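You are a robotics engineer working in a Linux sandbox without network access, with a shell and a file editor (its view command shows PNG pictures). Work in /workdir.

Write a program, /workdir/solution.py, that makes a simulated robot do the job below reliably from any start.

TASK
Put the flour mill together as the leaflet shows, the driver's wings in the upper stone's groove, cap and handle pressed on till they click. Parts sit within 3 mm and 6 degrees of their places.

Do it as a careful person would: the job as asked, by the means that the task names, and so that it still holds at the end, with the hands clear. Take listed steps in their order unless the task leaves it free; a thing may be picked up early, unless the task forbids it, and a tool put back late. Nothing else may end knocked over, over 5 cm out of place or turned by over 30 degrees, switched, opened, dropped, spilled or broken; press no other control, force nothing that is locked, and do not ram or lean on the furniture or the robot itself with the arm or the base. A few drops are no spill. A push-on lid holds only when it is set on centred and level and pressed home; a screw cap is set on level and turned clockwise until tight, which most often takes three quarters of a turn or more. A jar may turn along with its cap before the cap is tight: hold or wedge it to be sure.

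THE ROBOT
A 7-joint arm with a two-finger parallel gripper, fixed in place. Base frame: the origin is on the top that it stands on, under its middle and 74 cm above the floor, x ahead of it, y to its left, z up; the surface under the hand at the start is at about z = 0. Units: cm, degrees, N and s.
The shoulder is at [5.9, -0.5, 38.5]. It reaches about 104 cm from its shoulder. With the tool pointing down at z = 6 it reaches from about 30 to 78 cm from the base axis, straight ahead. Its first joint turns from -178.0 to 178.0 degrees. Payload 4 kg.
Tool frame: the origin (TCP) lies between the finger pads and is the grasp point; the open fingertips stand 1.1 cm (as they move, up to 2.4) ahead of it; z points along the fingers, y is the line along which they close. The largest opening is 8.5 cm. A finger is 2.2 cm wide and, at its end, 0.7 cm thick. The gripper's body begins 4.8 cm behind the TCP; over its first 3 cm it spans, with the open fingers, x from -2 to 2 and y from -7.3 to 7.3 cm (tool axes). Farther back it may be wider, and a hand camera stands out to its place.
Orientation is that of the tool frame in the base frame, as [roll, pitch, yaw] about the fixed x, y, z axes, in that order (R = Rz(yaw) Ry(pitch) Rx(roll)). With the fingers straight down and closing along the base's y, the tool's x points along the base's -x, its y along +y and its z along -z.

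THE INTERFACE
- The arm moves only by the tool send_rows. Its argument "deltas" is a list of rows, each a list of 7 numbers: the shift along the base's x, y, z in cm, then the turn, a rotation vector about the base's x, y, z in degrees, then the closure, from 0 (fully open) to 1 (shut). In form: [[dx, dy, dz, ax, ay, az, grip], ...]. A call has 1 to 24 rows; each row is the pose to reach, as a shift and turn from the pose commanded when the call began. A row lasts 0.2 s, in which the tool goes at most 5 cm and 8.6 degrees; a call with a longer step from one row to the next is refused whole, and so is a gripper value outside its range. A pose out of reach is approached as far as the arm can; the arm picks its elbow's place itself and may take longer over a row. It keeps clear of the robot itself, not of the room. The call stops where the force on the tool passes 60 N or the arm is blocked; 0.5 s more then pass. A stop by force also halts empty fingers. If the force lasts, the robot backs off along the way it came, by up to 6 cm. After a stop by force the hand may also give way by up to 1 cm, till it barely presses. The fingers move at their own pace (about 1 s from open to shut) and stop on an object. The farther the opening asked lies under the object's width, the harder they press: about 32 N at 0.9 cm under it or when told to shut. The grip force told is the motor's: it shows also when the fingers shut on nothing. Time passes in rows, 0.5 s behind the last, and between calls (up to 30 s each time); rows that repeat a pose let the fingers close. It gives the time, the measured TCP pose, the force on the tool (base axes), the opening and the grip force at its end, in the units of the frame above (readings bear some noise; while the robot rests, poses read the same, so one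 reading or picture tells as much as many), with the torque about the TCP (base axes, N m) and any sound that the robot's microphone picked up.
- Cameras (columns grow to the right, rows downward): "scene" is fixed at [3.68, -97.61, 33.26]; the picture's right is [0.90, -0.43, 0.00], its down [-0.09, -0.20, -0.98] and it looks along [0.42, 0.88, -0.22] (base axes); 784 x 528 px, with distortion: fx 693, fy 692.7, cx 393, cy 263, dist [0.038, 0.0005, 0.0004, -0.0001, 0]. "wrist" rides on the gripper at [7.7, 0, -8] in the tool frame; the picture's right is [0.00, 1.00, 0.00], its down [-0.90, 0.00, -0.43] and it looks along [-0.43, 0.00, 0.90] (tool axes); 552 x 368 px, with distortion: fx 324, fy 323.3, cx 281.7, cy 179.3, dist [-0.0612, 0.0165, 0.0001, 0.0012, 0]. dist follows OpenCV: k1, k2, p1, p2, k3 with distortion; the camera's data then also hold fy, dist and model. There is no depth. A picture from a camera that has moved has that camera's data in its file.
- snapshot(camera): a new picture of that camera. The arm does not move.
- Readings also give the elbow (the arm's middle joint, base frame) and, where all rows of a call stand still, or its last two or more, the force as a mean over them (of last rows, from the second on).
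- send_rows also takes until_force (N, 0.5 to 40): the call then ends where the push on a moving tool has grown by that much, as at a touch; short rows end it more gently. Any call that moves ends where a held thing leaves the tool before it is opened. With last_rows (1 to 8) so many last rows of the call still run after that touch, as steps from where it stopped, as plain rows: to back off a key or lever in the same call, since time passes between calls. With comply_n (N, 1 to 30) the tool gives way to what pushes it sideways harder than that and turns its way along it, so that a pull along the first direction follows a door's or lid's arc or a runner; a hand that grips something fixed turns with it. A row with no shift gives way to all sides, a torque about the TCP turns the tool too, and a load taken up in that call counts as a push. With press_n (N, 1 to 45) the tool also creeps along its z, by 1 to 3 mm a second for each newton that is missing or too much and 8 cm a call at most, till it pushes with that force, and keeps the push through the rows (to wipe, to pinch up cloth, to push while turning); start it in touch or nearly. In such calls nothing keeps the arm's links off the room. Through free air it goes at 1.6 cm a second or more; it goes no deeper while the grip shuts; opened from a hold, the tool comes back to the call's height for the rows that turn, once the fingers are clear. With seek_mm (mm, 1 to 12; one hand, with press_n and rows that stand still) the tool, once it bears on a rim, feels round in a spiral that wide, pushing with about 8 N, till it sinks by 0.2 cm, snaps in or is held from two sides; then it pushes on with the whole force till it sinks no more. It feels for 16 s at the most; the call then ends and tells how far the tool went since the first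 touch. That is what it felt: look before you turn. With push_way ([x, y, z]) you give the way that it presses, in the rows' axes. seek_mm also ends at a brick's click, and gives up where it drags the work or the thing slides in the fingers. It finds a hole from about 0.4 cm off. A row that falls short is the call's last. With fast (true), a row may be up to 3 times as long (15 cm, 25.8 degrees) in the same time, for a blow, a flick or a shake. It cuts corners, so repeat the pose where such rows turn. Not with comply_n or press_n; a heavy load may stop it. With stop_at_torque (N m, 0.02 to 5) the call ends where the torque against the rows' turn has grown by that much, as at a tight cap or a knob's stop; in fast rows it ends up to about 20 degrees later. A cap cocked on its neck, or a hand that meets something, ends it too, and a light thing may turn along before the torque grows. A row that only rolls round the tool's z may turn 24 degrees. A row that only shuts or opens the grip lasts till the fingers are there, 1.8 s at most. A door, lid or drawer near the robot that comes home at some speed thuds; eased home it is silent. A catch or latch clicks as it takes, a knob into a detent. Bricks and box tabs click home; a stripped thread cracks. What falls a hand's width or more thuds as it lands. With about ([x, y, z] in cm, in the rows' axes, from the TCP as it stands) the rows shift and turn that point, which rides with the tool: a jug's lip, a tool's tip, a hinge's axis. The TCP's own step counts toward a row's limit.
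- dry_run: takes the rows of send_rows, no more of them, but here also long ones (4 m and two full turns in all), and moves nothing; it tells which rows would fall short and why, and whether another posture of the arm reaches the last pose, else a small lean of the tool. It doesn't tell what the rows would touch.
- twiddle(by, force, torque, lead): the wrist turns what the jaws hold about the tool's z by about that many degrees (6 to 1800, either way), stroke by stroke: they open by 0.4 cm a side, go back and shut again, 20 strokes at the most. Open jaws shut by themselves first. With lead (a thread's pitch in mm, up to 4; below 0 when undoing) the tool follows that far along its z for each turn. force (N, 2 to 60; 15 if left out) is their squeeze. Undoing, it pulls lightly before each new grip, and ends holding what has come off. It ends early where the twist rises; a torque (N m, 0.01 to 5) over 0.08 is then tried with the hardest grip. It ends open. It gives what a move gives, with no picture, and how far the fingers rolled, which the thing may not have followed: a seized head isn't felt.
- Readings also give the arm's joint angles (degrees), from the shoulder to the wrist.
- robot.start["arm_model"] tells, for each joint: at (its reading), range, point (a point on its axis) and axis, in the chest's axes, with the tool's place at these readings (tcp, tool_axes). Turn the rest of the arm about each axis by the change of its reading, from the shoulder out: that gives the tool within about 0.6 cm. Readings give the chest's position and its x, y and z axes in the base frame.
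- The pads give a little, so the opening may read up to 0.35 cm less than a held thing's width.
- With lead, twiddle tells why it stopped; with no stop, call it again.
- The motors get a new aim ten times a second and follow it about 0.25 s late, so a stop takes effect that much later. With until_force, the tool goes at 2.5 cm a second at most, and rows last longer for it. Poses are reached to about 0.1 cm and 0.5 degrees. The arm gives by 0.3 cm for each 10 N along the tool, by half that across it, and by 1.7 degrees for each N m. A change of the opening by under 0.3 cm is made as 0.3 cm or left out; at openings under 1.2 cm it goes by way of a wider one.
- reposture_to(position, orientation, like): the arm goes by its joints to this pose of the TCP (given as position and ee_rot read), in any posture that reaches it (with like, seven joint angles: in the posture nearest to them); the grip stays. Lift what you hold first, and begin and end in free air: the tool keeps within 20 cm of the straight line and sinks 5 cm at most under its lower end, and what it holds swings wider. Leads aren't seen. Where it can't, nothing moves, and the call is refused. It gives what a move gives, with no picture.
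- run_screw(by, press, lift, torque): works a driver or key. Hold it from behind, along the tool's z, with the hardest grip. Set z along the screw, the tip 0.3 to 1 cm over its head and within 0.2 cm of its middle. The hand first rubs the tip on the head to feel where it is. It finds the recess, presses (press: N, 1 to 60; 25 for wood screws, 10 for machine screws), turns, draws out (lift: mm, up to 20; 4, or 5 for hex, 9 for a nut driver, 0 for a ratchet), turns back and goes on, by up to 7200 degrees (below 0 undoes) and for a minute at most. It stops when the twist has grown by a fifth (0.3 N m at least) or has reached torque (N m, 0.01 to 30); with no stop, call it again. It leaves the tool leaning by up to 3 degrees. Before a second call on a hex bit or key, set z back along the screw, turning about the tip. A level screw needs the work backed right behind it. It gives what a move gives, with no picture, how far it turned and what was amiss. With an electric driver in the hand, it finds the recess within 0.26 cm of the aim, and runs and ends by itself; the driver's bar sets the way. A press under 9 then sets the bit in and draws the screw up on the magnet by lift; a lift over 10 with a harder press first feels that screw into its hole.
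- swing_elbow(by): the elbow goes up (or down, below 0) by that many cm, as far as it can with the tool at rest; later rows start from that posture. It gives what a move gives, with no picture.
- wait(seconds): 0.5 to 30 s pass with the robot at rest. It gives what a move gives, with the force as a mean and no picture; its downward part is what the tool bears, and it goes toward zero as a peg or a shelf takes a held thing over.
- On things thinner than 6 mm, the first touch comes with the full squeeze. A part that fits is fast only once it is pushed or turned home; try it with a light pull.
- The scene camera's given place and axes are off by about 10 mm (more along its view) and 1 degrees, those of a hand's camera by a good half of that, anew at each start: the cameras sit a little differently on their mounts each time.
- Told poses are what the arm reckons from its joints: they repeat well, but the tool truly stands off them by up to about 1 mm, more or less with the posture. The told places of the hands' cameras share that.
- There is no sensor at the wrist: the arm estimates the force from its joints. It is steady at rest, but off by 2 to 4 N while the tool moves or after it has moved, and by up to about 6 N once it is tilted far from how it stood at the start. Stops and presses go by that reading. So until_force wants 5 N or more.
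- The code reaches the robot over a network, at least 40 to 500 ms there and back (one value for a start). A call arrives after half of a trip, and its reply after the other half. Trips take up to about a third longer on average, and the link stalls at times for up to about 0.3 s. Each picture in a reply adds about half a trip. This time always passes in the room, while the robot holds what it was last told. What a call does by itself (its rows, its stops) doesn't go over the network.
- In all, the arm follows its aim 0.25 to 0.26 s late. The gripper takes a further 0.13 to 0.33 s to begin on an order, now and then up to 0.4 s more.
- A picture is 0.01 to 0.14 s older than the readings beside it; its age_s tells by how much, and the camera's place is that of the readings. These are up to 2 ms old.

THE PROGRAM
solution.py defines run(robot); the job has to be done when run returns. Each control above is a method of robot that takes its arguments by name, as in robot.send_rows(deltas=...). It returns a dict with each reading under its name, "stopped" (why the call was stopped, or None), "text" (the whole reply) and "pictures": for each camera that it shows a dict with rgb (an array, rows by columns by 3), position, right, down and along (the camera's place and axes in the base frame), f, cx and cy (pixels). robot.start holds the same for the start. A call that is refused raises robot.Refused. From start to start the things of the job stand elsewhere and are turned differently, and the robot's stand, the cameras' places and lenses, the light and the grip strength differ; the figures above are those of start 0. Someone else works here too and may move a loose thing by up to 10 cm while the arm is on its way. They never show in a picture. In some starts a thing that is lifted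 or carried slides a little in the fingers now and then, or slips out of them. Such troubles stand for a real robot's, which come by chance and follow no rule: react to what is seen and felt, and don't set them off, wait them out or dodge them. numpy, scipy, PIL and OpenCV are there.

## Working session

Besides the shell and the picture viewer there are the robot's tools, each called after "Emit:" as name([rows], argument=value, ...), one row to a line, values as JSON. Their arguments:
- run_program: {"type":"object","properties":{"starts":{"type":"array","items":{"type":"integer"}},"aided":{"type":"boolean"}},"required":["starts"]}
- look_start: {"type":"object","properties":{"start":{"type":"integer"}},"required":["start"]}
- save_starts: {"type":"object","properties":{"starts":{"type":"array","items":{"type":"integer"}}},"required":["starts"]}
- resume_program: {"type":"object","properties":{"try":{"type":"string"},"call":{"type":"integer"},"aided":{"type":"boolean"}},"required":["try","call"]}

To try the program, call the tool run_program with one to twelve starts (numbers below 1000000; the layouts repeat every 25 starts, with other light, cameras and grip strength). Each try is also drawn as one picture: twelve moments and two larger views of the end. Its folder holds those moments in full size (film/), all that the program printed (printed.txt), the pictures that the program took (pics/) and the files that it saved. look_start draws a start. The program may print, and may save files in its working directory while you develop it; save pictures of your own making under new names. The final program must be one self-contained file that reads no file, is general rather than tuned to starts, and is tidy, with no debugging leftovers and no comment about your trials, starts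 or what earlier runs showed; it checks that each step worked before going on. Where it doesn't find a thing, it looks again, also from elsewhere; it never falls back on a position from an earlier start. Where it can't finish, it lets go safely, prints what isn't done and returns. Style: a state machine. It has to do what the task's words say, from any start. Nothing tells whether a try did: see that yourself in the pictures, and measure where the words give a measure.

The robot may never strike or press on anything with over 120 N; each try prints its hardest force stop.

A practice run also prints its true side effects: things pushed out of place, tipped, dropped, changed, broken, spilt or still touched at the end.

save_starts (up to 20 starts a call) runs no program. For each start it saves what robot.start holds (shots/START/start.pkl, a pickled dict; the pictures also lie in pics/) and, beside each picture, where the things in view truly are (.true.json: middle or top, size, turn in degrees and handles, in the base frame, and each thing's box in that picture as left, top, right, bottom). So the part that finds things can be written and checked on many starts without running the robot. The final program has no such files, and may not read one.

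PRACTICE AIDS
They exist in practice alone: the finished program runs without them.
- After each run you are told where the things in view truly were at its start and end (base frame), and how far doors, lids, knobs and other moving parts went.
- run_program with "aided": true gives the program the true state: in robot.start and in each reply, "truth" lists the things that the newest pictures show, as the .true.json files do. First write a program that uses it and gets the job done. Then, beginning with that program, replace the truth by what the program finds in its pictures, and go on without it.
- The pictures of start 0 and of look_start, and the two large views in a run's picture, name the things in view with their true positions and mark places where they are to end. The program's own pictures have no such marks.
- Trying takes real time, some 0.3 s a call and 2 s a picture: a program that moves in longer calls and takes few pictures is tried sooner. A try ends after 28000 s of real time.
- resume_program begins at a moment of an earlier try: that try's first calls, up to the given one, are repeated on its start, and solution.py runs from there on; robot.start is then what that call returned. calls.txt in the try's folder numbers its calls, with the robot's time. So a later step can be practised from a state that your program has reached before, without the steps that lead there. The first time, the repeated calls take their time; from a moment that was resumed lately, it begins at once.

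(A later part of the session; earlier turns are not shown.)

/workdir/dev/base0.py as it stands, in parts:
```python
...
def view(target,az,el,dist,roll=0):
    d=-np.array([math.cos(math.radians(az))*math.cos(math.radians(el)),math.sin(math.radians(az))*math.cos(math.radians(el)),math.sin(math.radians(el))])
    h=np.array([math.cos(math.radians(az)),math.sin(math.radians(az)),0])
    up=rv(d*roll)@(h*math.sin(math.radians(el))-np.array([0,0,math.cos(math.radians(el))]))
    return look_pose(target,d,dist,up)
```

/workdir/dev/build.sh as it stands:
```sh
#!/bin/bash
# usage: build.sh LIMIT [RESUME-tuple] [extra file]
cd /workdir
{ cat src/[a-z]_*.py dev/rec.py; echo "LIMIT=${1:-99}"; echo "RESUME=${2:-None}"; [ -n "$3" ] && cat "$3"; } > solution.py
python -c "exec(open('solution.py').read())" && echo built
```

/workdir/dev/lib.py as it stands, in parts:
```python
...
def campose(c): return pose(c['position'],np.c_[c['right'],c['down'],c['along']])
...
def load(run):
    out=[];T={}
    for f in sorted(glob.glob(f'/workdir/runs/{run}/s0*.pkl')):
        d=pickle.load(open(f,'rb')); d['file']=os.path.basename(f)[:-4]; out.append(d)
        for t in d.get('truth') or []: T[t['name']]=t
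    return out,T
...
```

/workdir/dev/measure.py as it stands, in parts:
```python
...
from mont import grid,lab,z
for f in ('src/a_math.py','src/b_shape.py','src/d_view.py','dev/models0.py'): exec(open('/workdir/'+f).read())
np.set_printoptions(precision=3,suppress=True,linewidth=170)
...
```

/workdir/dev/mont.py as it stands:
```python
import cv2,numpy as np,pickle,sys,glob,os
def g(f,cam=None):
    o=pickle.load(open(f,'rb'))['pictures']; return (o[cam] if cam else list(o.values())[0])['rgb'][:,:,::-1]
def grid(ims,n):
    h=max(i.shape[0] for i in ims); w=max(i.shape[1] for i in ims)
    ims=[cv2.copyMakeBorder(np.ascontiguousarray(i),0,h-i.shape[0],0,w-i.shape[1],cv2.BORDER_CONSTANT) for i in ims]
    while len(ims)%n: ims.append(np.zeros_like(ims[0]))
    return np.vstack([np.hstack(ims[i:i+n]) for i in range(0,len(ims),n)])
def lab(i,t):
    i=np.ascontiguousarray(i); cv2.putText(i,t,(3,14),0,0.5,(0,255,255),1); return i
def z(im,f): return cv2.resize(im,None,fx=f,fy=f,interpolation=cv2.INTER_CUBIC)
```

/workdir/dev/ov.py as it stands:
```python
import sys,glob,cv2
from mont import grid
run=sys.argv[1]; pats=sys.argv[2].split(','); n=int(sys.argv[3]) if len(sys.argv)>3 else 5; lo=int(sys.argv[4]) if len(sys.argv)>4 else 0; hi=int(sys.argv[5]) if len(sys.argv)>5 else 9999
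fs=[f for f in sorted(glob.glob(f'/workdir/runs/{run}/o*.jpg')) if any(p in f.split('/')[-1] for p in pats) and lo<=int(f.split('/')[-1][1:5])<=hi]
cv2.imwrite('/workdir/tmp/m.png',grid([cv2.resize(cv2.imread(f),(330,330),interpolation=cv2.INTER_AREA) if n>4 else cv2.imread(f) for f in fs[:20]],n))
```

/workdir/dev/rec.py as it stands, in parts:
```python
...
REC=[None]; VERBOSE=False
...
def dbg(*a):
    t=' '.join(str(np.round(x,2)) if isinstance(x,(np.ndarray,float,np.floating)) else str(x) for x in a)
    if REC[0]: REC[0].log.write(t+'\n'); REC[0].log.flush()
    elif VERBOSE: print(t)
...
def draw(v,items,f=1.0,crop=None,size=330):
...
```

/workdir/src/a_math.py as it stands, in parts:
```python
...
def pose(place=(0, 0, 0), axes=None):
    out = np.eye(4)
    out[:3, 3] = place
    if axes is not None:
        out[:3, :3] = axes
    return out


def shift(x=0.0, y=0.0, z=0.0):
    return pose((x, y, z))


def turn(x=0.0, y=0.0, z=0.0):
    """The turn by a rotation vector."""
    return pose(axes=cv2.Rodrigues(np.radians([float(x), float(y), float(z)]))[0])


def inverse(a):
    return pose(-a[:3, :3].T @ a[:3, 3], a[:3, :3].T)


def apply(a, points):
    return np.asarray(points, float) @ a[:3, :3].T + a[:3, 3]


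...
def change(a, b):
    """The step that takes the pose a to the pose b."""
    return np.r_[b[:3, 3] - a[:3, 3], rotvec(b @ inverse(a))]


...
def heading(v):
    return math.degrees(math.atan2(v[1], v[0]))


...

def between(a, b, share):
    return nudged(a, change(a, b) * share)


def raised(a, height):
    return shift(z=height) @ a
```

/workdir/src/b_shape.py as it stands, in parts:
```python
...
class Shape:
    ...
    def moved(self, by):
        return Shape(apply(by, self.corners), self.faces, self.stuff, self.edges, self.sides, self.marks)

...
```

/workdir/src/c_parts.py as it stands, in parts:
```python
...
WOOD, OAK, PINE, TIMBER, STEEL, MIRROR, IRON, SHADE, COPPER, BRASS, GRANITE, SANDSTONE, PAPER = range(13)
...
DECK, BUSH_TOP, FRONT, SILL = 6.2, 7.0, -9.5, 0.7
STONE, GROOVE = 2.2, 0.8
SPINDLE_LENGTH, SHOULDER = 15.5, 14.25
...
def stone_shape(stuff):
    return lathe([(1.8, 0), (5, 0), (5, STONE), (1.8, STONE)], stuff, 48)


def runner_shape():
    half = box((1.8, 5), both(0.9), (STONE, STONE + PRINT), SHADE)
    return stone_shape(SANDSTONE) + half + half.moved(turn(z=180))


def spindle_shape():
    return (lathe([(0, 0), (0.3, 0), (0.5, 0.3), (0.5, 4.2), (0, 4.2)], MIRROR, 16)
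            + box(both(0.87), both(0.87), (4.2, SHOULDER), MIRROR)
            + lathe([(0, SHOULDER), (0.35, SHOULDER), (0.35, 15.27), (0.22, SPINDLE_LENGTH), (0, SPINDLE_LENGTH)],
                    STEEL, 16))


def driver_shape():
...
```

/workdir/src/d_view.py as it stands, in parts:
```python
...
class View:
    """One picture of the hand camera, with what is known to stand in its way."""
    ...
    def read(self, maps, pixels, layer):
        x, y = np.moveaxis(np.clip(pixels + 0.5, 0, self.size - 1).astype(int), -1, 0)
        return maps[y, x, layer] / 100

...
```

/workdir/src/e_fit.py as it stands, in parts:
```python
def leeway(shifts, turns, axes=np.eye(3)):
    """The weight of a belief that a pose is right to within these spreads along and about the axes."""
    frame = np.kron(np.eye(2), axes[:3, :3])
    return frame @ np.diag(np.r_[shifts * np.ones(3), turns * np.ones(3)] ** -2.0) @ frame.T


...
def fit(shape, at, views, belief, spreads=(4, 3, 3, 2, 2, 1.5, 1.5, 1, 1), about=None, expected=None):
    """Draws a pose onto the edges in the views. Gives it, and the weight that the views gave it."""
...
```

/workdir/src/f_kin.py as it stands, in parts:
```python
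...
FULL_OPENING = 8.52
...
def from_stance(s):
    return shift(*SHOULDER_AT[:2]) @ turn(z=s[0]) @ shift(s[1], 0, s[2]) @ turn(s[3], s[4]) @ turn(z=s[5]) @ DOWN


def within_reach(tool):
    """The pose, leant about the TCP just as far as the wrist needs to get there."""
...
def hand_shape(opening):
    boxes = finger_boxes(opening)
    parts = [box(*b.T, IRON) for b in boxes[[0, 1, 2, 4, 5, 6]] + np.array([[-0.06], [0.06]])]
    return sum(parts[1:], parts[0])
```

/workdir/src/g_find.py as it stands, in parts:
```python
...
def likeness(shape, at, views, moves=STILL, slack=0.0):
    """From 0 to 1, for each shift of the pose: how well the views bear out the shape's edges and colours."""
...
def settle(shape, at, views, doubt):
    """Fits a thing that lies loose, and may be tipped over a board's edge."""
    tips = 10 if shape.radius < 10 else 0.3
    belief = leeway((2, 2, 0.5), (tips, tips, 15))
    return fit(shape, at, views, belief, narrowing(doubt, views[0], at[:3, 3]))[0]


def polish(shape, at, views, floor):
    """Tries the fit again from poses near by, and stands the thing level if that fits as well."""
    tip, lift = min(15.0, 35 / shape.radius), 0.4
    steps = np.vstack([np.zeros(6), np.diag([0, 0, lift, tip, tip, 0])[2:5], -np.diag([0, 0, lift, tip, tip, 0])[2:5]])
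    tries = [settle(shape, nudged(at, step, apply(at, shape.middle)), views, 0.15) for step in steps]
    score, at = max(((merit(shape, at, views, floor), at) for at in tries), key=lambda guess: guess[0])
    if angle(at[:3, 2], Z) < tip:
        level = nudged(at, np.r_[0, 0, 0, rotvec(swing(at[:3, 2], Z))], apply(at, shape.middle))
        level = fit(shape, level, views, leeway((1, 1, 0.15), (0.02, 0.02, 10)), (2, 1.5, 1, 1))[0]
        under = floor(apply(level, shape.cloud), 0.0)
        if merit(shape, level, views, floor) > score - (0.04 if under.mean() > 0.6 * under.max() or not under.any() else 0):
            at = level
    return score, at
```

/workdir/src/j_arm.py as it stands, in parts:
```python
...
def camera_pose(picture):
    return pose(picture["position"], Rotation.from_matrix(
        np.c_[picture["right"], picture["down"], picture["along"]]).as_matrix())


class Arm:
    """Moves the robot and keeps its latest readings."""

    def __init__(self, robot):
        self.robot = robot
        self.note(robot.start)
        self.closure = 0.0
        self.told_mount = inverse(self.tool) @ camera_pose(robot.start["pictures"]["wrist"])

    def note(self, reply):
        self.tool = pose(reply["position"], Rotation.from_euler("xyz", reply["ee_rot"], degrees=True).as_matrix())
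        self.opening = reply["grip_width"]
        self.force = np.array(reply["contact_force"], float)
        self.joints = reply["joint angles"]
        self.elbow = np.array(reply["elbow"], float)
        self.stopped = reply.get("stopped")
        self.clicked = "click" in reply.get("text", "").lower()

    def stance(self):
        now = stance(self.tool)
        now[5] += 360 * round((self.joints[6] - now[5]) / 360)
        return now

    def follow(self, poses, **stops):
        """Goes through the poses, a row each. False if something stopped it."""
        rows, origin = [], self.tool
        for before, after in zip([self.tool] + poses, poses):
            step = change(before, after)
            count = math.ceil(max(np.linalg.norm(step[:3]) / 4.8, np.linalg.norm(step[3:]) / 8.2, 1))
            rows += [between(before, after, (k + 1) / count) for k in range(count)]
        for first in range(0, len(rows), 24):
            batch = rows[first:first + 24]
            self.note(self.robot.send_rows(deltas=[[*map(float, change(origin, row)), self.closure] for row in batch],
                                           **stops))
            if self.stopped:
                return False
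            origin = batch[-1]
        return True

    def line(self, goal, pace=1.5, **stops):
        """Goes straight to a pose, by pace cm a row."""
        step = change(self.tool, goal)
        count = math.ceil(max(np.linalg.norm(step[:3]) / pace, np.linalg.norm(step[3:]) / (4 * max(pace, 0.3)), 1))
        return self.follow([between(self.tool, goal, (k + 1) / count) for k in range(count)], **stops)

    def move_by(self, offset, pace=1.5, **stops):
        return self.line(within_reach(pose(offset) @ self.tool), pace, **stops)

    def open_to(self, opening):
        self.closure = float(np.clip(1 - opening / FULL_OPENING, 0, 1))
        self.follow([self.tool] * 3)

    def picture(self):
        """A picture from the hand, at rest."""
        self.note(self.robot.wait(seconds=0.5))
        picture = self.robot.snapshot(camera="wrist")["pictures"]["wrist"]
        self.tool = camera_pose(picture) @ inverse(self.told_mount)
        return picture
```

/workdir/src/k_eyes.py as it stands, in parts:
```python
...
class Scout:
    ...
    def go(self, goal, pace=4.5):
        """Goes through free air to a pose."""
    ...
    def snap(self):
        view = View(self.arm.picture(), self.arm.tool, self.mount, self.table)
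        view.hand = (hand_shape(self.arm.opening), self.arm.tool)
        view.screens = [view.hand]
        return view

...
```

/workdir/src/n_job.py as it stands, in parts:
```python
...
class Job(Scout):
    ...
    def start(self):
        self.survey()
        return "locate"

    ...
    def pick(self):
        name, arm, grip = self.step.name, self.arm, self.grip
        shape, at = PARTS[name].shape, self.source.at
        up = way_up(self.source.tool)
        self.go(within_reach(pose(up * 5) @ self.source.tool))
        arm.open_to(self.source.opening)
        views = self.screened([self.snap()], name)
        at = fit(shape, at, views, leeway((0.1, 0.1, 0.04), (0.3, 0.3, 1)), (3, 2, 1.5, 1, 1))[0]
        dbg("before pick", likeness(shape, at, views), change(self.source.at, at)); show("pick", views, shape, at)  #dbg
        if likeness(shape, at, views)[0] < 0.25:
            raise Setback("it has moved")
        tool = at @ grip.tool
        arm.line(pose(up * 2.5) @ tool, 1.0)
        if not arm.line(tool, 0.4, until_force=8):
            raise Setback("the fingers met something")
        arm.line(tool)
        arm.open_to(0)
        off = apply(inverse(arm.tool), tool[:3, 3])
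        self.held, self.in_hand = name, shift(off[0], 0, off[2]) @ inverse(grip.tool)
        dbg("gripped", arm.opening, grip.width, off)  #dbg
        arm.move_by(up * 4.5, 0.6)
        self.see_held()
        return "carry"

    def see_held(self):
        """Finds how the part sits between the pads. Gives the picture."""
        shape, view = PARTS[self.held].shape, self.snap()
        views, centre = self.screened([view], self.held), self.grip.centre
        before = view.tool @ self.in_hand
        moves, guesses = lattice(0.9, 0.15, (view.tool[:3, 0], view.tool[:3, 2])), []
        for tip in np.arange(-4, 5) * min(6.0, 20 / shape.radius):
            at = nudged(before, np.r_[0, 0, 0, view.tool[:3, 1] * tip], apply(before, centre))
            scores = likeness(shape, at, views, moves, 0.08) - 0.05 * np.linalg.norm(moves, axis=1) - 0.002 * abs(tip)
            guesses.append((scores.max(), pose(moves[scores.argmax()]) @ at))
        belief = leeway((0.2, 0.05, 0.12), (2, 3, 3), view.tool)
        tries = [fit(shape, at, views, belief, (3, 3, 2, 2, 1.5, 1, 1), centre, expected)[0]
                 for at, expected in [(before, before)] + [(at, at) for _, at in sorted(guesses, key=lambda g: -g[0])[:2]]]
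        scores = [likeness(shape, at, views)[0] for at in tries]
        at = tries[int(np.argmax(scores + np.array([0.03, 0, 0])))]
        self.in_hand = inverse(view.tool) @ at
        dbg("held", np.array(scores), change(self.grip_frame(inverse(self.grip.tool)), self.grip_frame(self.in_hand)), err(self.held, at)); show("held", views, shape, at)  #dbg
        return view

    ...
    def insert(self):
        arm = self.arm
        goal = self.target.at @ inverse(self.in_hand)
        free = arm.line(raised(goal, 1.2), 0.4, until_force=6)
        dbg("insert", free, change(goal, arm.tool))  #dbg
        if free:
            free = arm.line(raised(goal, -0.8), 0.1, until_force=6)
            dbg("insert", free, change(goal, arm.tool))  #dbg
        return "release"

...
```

View /workdir/tmp/m.png

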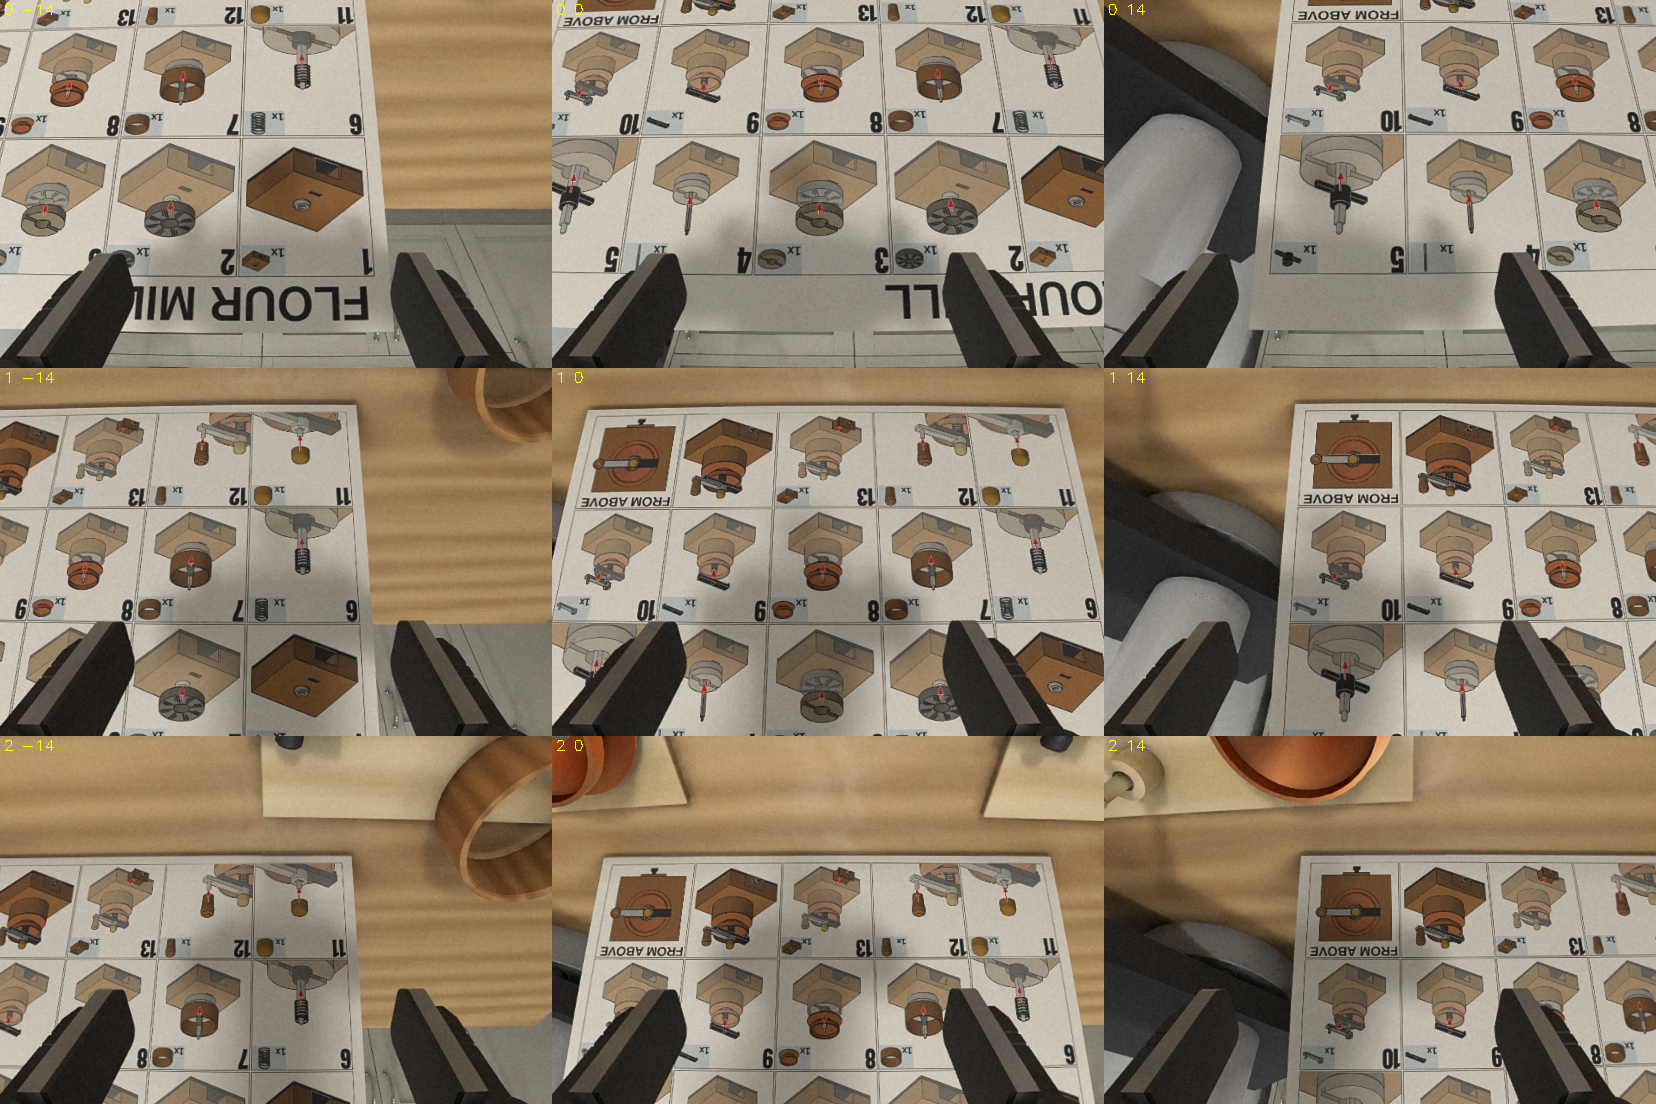

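```bash
cd /workdir && python - <<'E'
import re
p='src/c_parts.py'; s=open(p).read()
a=s.index('def runner_shape'); b=s.index('def spindle_shape')
s=s[:a]+'''def runner_shape():
    stone = stone_shape(SANDSTONE)
    for ring in stone.corners.reshape(4, 48, 3):
        wall = math.asin(0.45 / ring[0, 0])
        half = np.r_[-0.98 * wall, 0.98 * wall, np.linspace(wall, math.pi - wall, 22)]
        ring[:, :2] = ring[0, 0] * np.c_[np.r_[np.cos(half), -np.cos(half)], np.r_[np.sin(half), -np.sin(half)]]
        ring[[0, 1, 24, 25], 2] = min(ring[0, 2], STONE - GROOVE)
    stone.stuff.reshape(4, 48)[2, [47, 0, 1, 23, 24, 25]] = SHADE
    return stone.moved(np.eye(4))


'''+s[b:]
s=s.replace('(0.5, 4.2), (0, 4.2)]','(0.5, 6), (0, 6)]').replace('(4.2, SHOULDER)','(6, SHOULDER)')
open(p,'w').write(s)
E
cat > tmp/a.py <<'E'
import sys; sys.path.insert(0,'dev')
exec(open('dev/lib.py').read())
st,d,w,a,T=pickle.load(open('runs/011_start0/ck0165.pkl','rb'))
def V(n):
    D=pickle.load(open(f'runs/011_start0/s{n:04d}.pkl','rb')); c=D['pictures']['wrist']; v=View(c,campose(c)@inverse(a['told_mount']),d['mount'],d['table']); v.hand=(hand_shape(D['grip_width']),v.tool); v.screens=[v.hand]; return v
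vs=[V(n) for n in (158,161,165)]; v2=[V(n) for n in (123,127,132,136)]; v3=[V(149)]
at=w['at']['runner stone']; at2=shift(29.07,-43.44,1)@turn(z=49)
for GROOVE in (0.4,0.5,0.6,0.7,0.8,0.9,1.0,1.2):
    sh=runner_shape(); A=fit(sh,at,vs,leeway(0.3,3))[0]; B=fit(sh,at2,v2,leeway(0.3,3))[0]
    print(GROOVE,likeness(sh,A,vs),heading(A[:,0]),likeness(sh,B,v2),heading(B[:,0]))
GROOVE=0.7; sh=runner_shape(); A=fit(sh,at,vs,leeway(0.3,3))[0]; B=fit(sh,at2,v2,leeway(0.3,3))[0]
for y in (40,44,54,58): print(y,heading(settle(sh,shift(29.07,-43.44,1)@turn(z=y),v2[:3],0.45)[:,0]))
cv2.imwrite('tmp/m.png',grid([draw(v,[(sh,A)],crop=0,size=500) for v in vs]+[draw(v,[(sh,B)],crop=0,size=500) for v in v2[1:]],3))
E
python tmp/a.py
```

```text
0.4 [0.59] -137.5390957777743 [0.59] 49.046061825465316
0.5 [0.59] -137.5331196163786 [0.58] 49.04612816424959
0.6 [0.59] -137.55975553492817 [0.58] 49.03521594873989
0.7 [0.59] -137.58462150964743 [0.58] 49.040280208354986
0.8 [0.59] -137.57853324814593 [0.58] 49.043797298430874
0.9 [0.59] -137.5432733171258 [0.57] 49.03881350056091
1.0 [0.59] -137.5477814435378 [0.57] 49.03227548725481
1.2 [0.61] -137.49630751920225 [0.56] 49.05441716465888
40 37.45398516912342
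44 48.45947504128335
54 48.9952996474958
58 60.03134299052773
```

View /workdir/tmp/m.png

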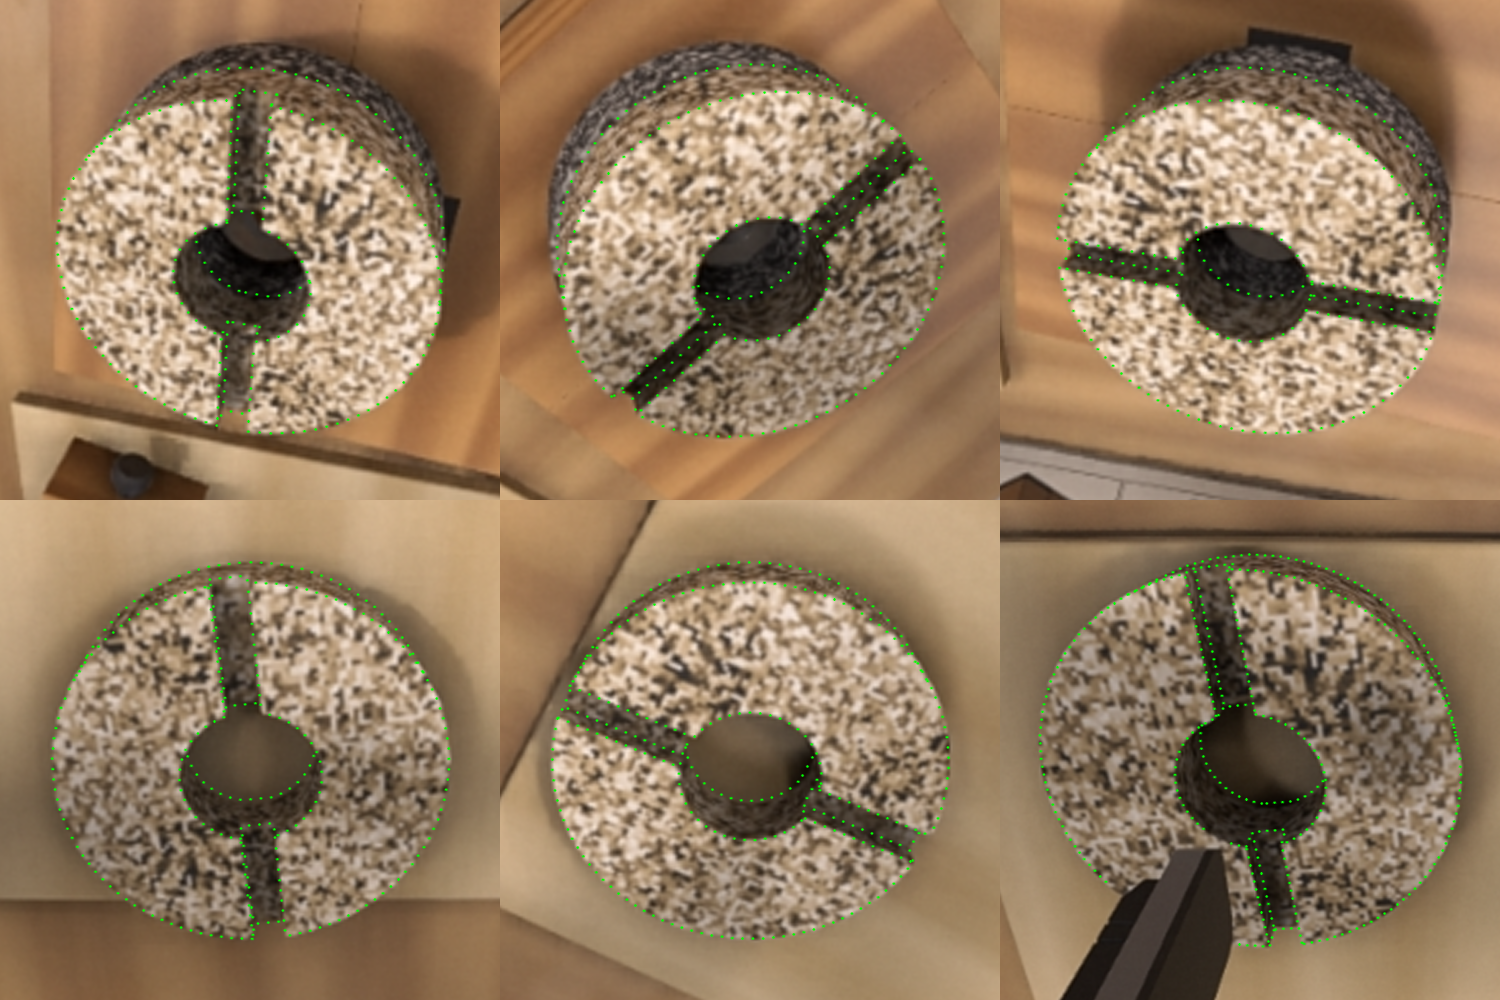

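```bash
cd /workdir && python - <<'E'
p='src/c_parts.py'; s=open(p).read()
s=s.replace('STONE, GROOVE = 2.2, 0.8','STONE, GROOVE = 2.2, 0.6'); open(p,'w').write(s)
p='src/g_find.py'; s=open(p).read()
s=s.replace('''    tip, lift = min(15.0, 35 / shape.radius), 0.4
    steps = np.vstack([np.zeros(6), np.diag([0, 0, lift, tip, tip, 0])[2:5], -np.diag([0, 0, lift, tip, tip, 0])[2:5]])
''','''    tip = min(15.0, 35 / shape.radius)
    steps = np.diag([0, 0, 0.4, tip, tip, 1.5 * tip])[2:]
    steps = np.vstack([np.zeros(6), steps, -steps])
''')
open(p,'w').write(s)
p='src/j_arm.py'; s=open(p).read()
a=s.index('class Arm')
s=s[:a]+'''class Arm:
    """Moves the robot. It keeps the latest readings, and the aim: the pose last commanded."""

    def __init__(self, robot):
        self.robot = robot
        self.clicks = 0
        self.note(robot.start)
        self.aim = self.tool
        self.closure = 0.0
        self.told_mount = inverse(self.tool) @ camera_pose(robot.start["pictures"]["wrist"])

    def note(self, reply):
        self.tool = pose(reply["position"], Rotation.from_euler("xyz", reply["ee_rot"], degrees=True).as_matrix())
        self.opening = reply["grip_width"]
        self.force = np.array(reply["contact_force"], float)
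        self.joints = reply["joint angles"]
        self.elbow = np.array(reply["elbow"], float)
        self.stopped = reply.get("stopped")
        self.clicks += sum("click" in line for line in reply.get("text", "").lower().splitlines() if "heard" in line)

    def stance(self):
        now = stance(self.aim)
        now[5] += 360 * round((self.joints[6] - now[5]) / 360)
        return now

    def follow(self, poses, **stops):
        """Goes through the poses, a row each. False if something stopped it."""
        rows = []
        for before, after in zip([self.aim] + poses, poses):
            step = change(before, after)
            count = math.ceil(max(np.linalg.norm(step[:3]) / 4.8, np.linalg.norm(step[3:]) / 8.2, 1))
            rows += [between(before, after, (k + 1) / count) for k in range(count)]
        for first in range(0, len(rows), 24):
            origin, batch = self.aim, rows[first:first + 24]
            self.note(self.robot.send_rows(deltas=[[*map(float, change(origin, row)), self.closure] for row in batch],
                                           **stops))
            self.aim = batch[-1]
            if self.stopped and "on the row's line" in self.stopped:
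                passed = [between(a, b, k / 8) for a, b in zip([origin] + batch, batch) for k in range(9)]
                self.aim = min(passed, key=lambda aim: apart(aim, self.tool))
            elif self.stopped or "press_n" in stops or "comply_n" in stops:
                self.aim = self.tool
            elif apart(self.aim, self.tool) > 2.0:
                self.aim, self.stopped = self.tool, "it fell short"
            if self.stopped:
                return False
        return True

    def line(self, goal, pace=1.5, **stops):
        """Goes straight to a pose, by pace cm a row."""
        step = change(self.aim, goal)
        count = math.ceil(max(np.linalg.norm(step[:3]) / pace, np.linalg.norm(step[3:]) / (4 * max(pace, 0.3)), 1))
        return self.follow([between(self.aim, goal, (k + 1) / count) for k in range(count)], **stops)

    def move_by(self, offset, pace=1.5, **stops):
        return self.line(within_reach(pose(offset) @ self.aim), pace, **stops)

    def open_to(self, opening):
        self.closure = float(np.clip(1 - opening / FULL_OPENING, 0, 1))
        self.follow([self.aim] * 3)

    def picture(self):
        """A picture from the hand, at rest in free air, where the aim can be set right by the readings."""
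        self.note(self.robot.wait(seconds=0.5))
        picture = self.robot.snapshot(camera="wrist")["pictures"]["wrist"]
        self.tool = camera_pose(picture) @ inverse(self.told_mount)
        dbg("   aim off", change(self.aim, self.tool))  #dbg
        self.aim = between(self.aim, self.tool, 0.5 if apart(self.aim, self.tool) < 0.3 else 1.0)
        return picture
'''
open(p,'w').write(s)
p='src/a_math.py'; s=open(p).read()
s=s.replace('''def between(a''','''def apart(a, b):
    """How far two poses are from each other, with ten degrees for a centimetre."""
    return np.linalg.norm(change(a, b) * (1, 1, 1, 0.1, 0.1, 0.1))


def between(a''')
open(p,'w').write(s)
p='src/n_job.py'; s=open(p).read()
s=s.replace('''        arm.line(tool)
        arm.open_to(0)''','''        arm.open_to(0)''')
s=s.replace('''        arm.move_by(up * 4.5, 0.6)
        self.see_held()
''','''        arm.move_by(up * 4.5, 0.6)
''')
s=s.replace("np.array([0.03, 0, 0])","np.array([0.08, 0, 0])").replace("leeway((0.2, 0.05, 0.12), (2, 3, 3), view.tool)","leeway((0.08, 0.04, 0.06), (1, 1, 1), view.tool)")
s=s.replace("raised(goal, -0.8), 0.1","raised(goal, -1.5), 0.1")
open(p,'w').write(s)
E
dev/build.sh 3
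```

```text
built
```

Emit:
run_program(starts=[2], aided=true)

```text
start 2: the program ran to its end; ended at 449 s after 199 calls; force stops 0; side effects: none; picture: runs/013_start2/film.png
truly, at the start (base frame, cm): flour mill housing middle [53.6, -11.7, 3.5], turned 49.0 degrees; bed stone middle [48.0, -32.6, 2.1], turned -168.0 degrees; runner stone middle [29.7, -42.8, 2.1], turned -53.0 degrees; wooden hoop middle [16.5, -22.4, 3.4], turned -32.0 degrees; flour drawer middle [36.0, -20.3, 2.9], turned 37.0 degrees; spindle middle [67.5, 19.4, 8.8], turned 45.0 degrees; winged driver middle [67.5, -0.4, 2.2], turned 45.0 degrees; short spring middle [78.1, 6.0, 2.6], turned 117.0 degrees; hopper middle [60.8, 7.8, 3.3], turned 45.0 degrees; bearing bar middle [73.8, -4.0, 1.9], turned 45.0 degrees; mill crank middle [81.1, 11.6, 2.5], turned 147.0 degrees; crank handle middle [71.2, 10.2, 2.2], turned 46.0 degrees; spindle cap middle [87.5, 4.8, 2.0], turned 24.0 degrees; millstone board middle [33.9, -29.9, 0.5], turned 37.0 degrees; flour mill leaflet middle [34.0, 11.5, 13.3], turned 43.0 degrees; hopper board middle [71.1, 7.4, 1.9], turned 45.0 degrees
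truly, at the end (base frame, cm): flour mill housing middle [53.6, -11.7, 3.5], turned 49.0 degrees; bed stone middle [52.7, -11.0, 7.3], turned 59.0 degrees; runner stone middle [52.7, -11.0, 9.5], turned -128.0 degrees; wooden hoop middle [16.5, -22.4, 3.4], turned -32.0 degrees; flour drawer middle [36.0, -20.3, 2.9], turned 37.0 degrees; spindle middle [52.6, -10.9, 11.8], turned -40.0 degrees; winged driver middle [67.5, -0.4, 2.2], turned 45.0 degrees; short spring middle [78.1, 6.0, 2.6], turned 117.0 degrees; hopper middle [60.8, 7.8, 3.3], turned 45.0 degrees; bearing bar middle [73.8, -4.0, 1.9], turned 45.0 degrees; mill crank middle [81.1, 11.6, 2.5], turned 147.0 degrees; crank handle middle [71.0, 10.4, 2.2], turned 111.0 degrees; spindle cap middle [87.5, 4.8, 2.0], turned 24.0 degrees; flour mill leaflet middle [34.0, 11.5, 13.3], turned 43.0 degrees; hopper board middle [71.1, 7.4, 1.9], turned 45.0 degrees; millstone board middle [33.9, -29.9, 0.5], turned 37.0 degrees
```

```bash
cd /workdir && sed -n '/== locate bed/,$p' runs/013_start2/log.txt | grep -v '^  \[' | grep -v '^go' | cut -c1-200; ls runs/013_start2/ck*; python dev/ov.py 013_start2 held,check,pick 5 100
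```

```text
== locate bed stone
   aim off [-0.02  0.01 -0.02  0.16 -0.05 -0.31]
   aim off [ 0.01 -0.09 -0.04  0.02 -0.11  0.26]
   aim off [-0.08  0.04  0.04 -0.3   0.06 -0.36]
measure bed stone 0.65 at [ 48.13 -32.57   2.26] yaw 3.0 tilt 0.0 ERR [0.13 0.03 0.16] y0.0 t0
== plan bed stone
plan 0.6 [0.   3.21 3.5 ] 0.05 [-38.39  50.1    4.66  -0.    -0.   101.4 ] 5.58 0.73 [-11.2   50.71   9.81   0.01   0.   -59.1 ] 5.58 True
== pick bed stone
   aim off [-0.02  0.04  0.02 -0.12 -0.26 -0.04]
before pick [0.53] [-0.01 -0.    0.02 -0.09  0.01  0.01]
gripped 3.55 3.58 [ 0.12  0.06 -0.01]
== carry bed stone
== align bed stone
   aim off [ 0.04 -0.06 -0.05 -0.26 -0.07 -0.03]
held [0.48 0.47 0.42] [ 0.01  0.02 -0.04 -0.61 -0.36  0.93] at [ 52.69 -10.86   9.42] yaw -71.3 tilt 0.6 ERR [0.09 0.04 0.22] y0.0 t1
align [ 0.05 -0.07 -0.01  0.13 -0.61  0.96]
== insert bed stone
insert True [-0.1  -0.04  1.18 -0.05 -0.01 -0.02]
insert False [-0.04 -0.02  0.13  0.04  0.02  0.08]
== release bed stone
== check bed stone
   aim off [-0.04 -0.07 -0.09 -0.09 -0.25  0.02]
   aim off [ 0.05 -0.01 -0.01  0.1  -0.04  0.29]
   aim off [ 0.01  0.04  0.01  0.14 -0.09 -0.12]
check [0.63] [  -0.02   -0.08    6.23   -0.13   -0.11 -120.13] at [ 52.77 -11.     7.44] yaw -70.4 tilt 0.1 ERR [ 0.07 -0.    0.14] y0.0 t0
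== locate runner stone
   aim off [ 0.02 -0.   -0.04 -0.19  0.05  0.27]
   aim off [-0.06 -0.01  0.03 -0.38 -0.13 -0.01]
   aim off [-0.06  0.15  0.02 -0.42 -0.28 -0.08]
measure runner stone 0.52 at [ 29.73 -42.77   2.23] yaw 127.7 tilt 0.0 ERR [0.03 0.03 0.13] y0.7 t0
== plan runner stone
plan 0.6 [0.   3.21 3.4 ] 0.05 [-64.65  49.5    4.53  -0.    -0.    12.38] 5.58 0.05 [ -11.31   45.15   11.91    0.01    0.   -118.99] 5.58 True
== pick runner stone
   aim off [ 0.06 -0.07 -0.04 -0.28 -0.34 -0.11]
before pick [0.46] [-0.04  0.05  0.01  0.01  0.01  0.02]
gripped 3.55 3.58 [ 0.02 -0.08  0.03]
== carry runner stone
== align runner stone
   aim off [-0.02 -0.08  0.01 -0.07 -0.11 -0.29]
held [0.4  0.41 0.39] [ 0.02 -0.01  0.08  0.23  0.56 -0.15] at [ 52.71 -11.04  10.78] yaw 49.5 tilt 0.6 ERR [ 0.11 -0.04  0.38] y-2.5 t1
align [ 0.02  0.11  0.02  0.65 -0.07  0.14]
== insert runner stone
insert True [-0.12 -0.01  1.21  0.   -0.05 -0.14]
insert False [-0.06  0.01  0.36 -0.06 -0.13 -0.14]
== release runner stone
== check runner stone
   aim off [ 0.02 -0.05 -0.03 -0.15 -0.2   0.28]
   aim off [-0.06 -0.01 -0.03 -0.03  0.14 -0.08]
   aim off [ 0.04  0.02 -0.   -0.11  0.   -0.09]
check [0.58] [-0.   -0.01  8.42  0.06  0.11  2.29] at [ 52.73 -10.94   9.63] yaw 52.0 tilt 0.1 ERR [0.03 0.06 0.13] y-0.0 t0
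== locate spindle
   aim off [ 0.03  0.04  0.   -0.08 -0.24 -0.12]
   aim off [-0.03  0.04  0.03 -0.14 -0.03  0.15]
   aim off [ 0.01  0.04 -0.01 -0.16 -0.12  0.26]
measure spindle 0.42 at [67.58 19.46  8.84] yaw 44.1 tilt 0.1 ERR [0.08 0.06 0.04] y-0.9 t0
== plan spindle
plan 0.0 [ 0.    0.   13.62] 0.0 [ 17.53  64.59  14.71   0.05   0.04 -63.39] 2.87 0.0 [ -13.17   47.99   17.73    0.01    0.   -117.13] 2.87 True
== pick spindle
   aim off [ 0.02 -0.03 -0.06 -0.08 -0.13 -0.27]
before pick [0.35] [-0.03  0.09  0.01 -0.08 -0.12  0.01]
gripped 0.89 0.87 [ 0.03 -0.11 -0.01]
== carry spindle
== align spindle
   aim off [-0.06 -0.04  0.01 -0.09 -0.19  0.34]
held [0.25 0.26 0.25] [ 0.08  0.01  0.01 -0.    0.04  0.02] at [ 52.64 -11.03  19.66] yaw 50.0 tilt 0.2 ERR [0.04 0.07 1.66] y0.0 t0 ***
align [ 0.06  0.11  0.    0.12  0.16 -0.32]
== insert spindle
insert False [-0.06 -0.02  1.59  0.05 -0.18 -0.21]
== release spindle
== check spindle
   aim off [-0.05 -0.07 -0.02  0.1   0.12 -0.07]
   aim off [ 0.06  0.07 -0.06 -0.03 -0.2  -0.33]
   aim off [-0.07  0.04  0.02 -0.32 -0.16  0.02]
check [0.22] [ 0.   -0.01  5.59 -0.23 -0.11 -0.48] at [ 52.71 -10.93  13.45] yaw 49.2 tilt 0.2 ERR [ 0.11 -0.03  1.65] y-0.8 t0 ***
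== locate driver
runs/013_start2/ck0000.pkl
runs/013_start2/ck0076.pkl
runs/013_start2/ck0087.pkl
runs/013_start2/ck0095.pkl
runs/013_start2/ck0099.pkl
runs/013_start2/ck0102.pkl
runs/013_start2/ck0104.pkl
runs/013_start2/ck0107.pkl
runs/013_start2/ck0117.pkl
runs/013_start2/ck0129.pkl
runs/013_start2/ck0138.pkl
runs/013_start2/ck0142.pkl
runs/013_start2/ck0145.pkl
runs/013_start2/ck0147.pkl
runs/013_start2/ck0150.pkl
runs/013_start2/ck0160.pkl
runs/013_start2/ck0170.pkl
runs/013_start2/ck0178.pkl
runs/013_start2/ck0181.pkl
runs/013_start2/ck0184.pkl
runs/013_start2/ck0185.pkl
runs/013_start2/ck0188.pkl
runs/013_start2/ck0199.pkl
```

View /workdir/tmp/m.png

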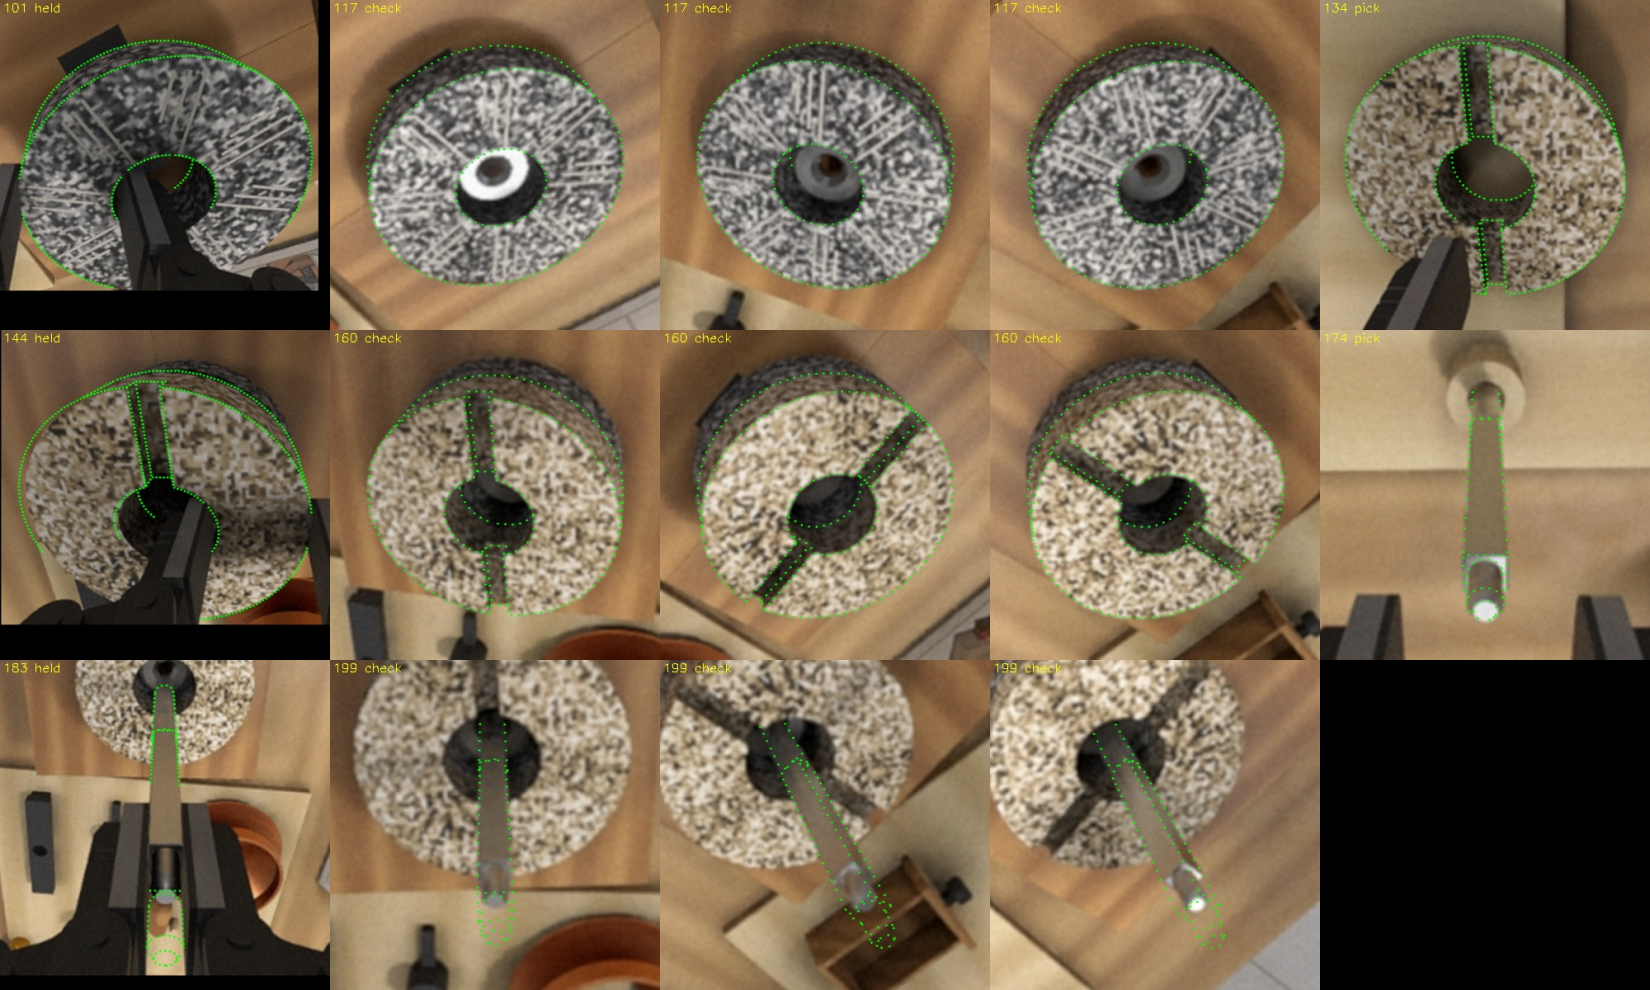

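```bash
cd /workdir
cat > dev/ex6.py <<'E'

def experiment(job,state):
    arm,w=job.arm,job.world
    w.at['spindle']=w.at['housing']@shift(z=4.0); tip=apply(w.at['spindle'],(0,0,15.5))
    R=pose(axes=from_stance([-12,48,20,0,0,0])[:3,:3])
    def T(x,y,z):
        t=R.copy(); t[:3,3]=tip-R[:3,:3]@np.array([x,y,z]); return t
    job.go(T(0,0,5))
    for width,pts in ((2.4,[(0,0),(1.5,0),(2.2,0),(2.8,0),(4,0),(-2.2,0),(-3,0)]),(0.6,[(0,5.6),(1,5.6),(1.5,5.6),(2,5.6),(2.5,5.6),(-1.5,5.6)]),(2.0,[(0,5.6),(1.5,5.6)])):
        arm.line(T(0,0,5),2); arm.open_to(width)
        for x,y in pts:
            arm.line(T(x,y,4),2); arm.line(T(x,y,-1.5),1.0,until_force=8)
            free=arm.line(T(x,y,-6.2),0.15,until_force=5)
            print(width,x,y,free,apply(inverse(arm.tool),tip).round(2),arm.force.round(1))
            arm.line(T(x,y,4),2)
    arm.open_to(0)
    for a in (0,180,0,180):
        s=1 if a==0 else -1
        arm.line(T(s*2.4,0,4),2); arm.line(T(s*2.4,0,1.6),1)
        free=arm.line(T(s*0.3,0,1.6),0.05,until_force=5); print('side',s,free,apply(inverse(arm.tool),tip).round(2),arm.force.round(1))
        arm.line(T(s*2.4,0,1.6),0.5); arm.line(T(s*2.4,0,4),2)
        if s<0 or True:
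            arm.line(T(0,0,6),2); arm.open_to(8.5); v=job.snap(); arm.open_to(0); print('  truth',REC[0].truth['spindle']['centre'],REC[0].truth['spindle']['tilt'],REC[0].truth['flour mill housing']['centre'])
E
dev/build.sh 99 "('013_start2',199)" dev/ex6.py
```

```text
built
```

Emit:
resume_program(try="013_start2", call=199, aided=true)

```text
start 2: the program ran to its end; ended at 735 s after 127 calls; force stops 0; side effects: none; picture: runs/014_start2/film.png
truly, at the start (base frame, cm): flour mill housing middle [53.6, -11.7, 3.5], turned 49.0 degrees; bed stone middle [48.0, -32.6, 2.1], turned -168.0 degrees; runner stone middle [29.7, -42.8, 2.1], turned -53.0 degrees; wooden hoop middle [16.5, -22.4, 3.4], turned -32.0 degrees; flour drawer middle [36.0, -20.3, 2.9], turned 37.0 degrees; spindle middle [67.5, 19.4, 8.8], turned 45.0 degrees; winged driver middle [67.5, -0.4, 2.2], turned 45.0 degrees; short spring middle [78.1, 6.0, 2.6], turned 117.0 degrees; hopper middle [60.8, 7.8, 3.3], turned 45.0 degrees; bearing bar middle [73.8, -4.0, 1.9], turned 45.0 degrees; mill crank middle [81.1, 11.6, 2.5], turned 147.0 degrees; crank handle middle [71.2, 10.2, 2.2], turned 46.0 degrees; spindle cap middle [87.5, 4.8, 2.0], turned 24.0 degrees; millstone board middle [33.9, -29.9, 0.5], turned 37.0 degrees; flour mill leaflet middle [34.0, 11.5, 13.3], turned 43.0 degrees; hopper board middle [71.1, 7.4, 1.9], turned 45.0 degrees
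truly, at the end (base frame, cm): flour mill housing middle [53.6, -11.8, 3.5], turned 49.0 degrees; bed stone middle [52.7, -11.0, 7.3], turned 59.0 degrees; runner stone middle [52.7, -11.0, 9.5], turned -128.0 degrees; wooden hoop middle [16.5, -22.4, 3.4], turned -32.0 degrees; flour drawer middle [36.0, -20.3, 2.9], turned 37.0 degrees; spindle middle [52.7, -10.9, 11.8], turned -30.0 degrees; winged driver middle [67.5, -0.4, 2.2], turned 45.0 degrees; short spring middle [78.1, 6.0, 2.6], turned 117.0 degrees; hopper middle [60.8, 7.8, 3.3], turned 45.0 degrees; bearing bar middle [73.8, -4.0, 1.9], turned 45.0 degrees; mill crank middle [81.1, 11.6, 2.5], turned 147.0 degrees; crank handle middle [71.0, 10.4, 2.2], turned 111.0 degrees; spindle cap middle [87.5, 4.8, 2.0], turned 24.0 degrees; flour mill leaflet middle [34.0, 11.5, 13.3], turned 43.0 degrees; hopper board middle [71.1, 7.4, 1.9], turned 45.0 degrees; millstone board middle [33.9, -29.9, 0.5], turned 37.0 degrees
2.4 0 0 False [-0.01 -0.01 -4.93] [ 1.1 -0.1 -1. ]
2.4 1.5 0 True [ 1.47 -0.06 -6.09] [2.3 0.8 0.8]
2.4 2.2 0 True [ 2.18 -0.12 -6.13] [ 0.9 -1.6  0.7]
2.4 2.8 0 True [ 2.87 -0.08 -6.13] [ 0.9 -0.5  0.4]
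2.4 4 0 True [ 4.01 -0.13 -6.14] [ 1.8 -1.5 -0.8]
2.4 -2.2 0 True [-2.18 -0.08 -6.17] [ 0.1 -0.4  0.1]
2.4 -3 0 True [-2.97 -0.07 -6.11] [ 0.7 -1.1 -1.2]
0.6 0 5.6 False [-0.05  5.66 -5.96] [ 1.9 -0.5 -0.1]
0.6 1 5.6 False [ 1.    5.64 -5.94] [2.2 1.9 1.5]
0.6 1.5 5.6 True [ 1.5   5.58 -6.19] [ 1.5 -2.3 -0.6]
0.6 2 5.6 False [ 2.07  5.57 -6.19] [ 2.4 -0.1 -1.1]
0.6 2.5 5.6 True [ 2.48  5.57 -6.21] [ 1.3 -0.3  1.2]
0.6 -1.5 5.6 True [-1.51  5.54 -6.16] [-0.6 -1.  -0.9]
2.0 0 5.6 True [-0.03  5.68 -5.93] [1.4 1.2 5. ]
2.0 1.5 5.6 True [ 1.52  5.55 -6.19] [1.2 0.  0. ]
side 1 False [ 0.9  -0.01  1.59] [-1.3  0.7  0.2]
  truth [52.7, -10.9, 11.8] 0 [53.6, -11.7, 3.5]
side -1 False [-0.81 -0.06  1.6 ] [ 4.8 -1.6 -0.2]
  truth [52.5, -10.9, 11.8] 2 [53.6, -11.7, 3.5]
side 1 False [ 0.91 -0.    1.63] [-1.2  0.2 -0.9]
  truth [52.7, -10.9, 11.8] 0 [53.6, -11.8, 3.5]
side -1 False [-1.82 -0.03  1.64] [ 2.7 -1.4 -0.9]
  truth [52.7, -10.9, 11.8] 0 [53.6, -11.8, 3.5]
```

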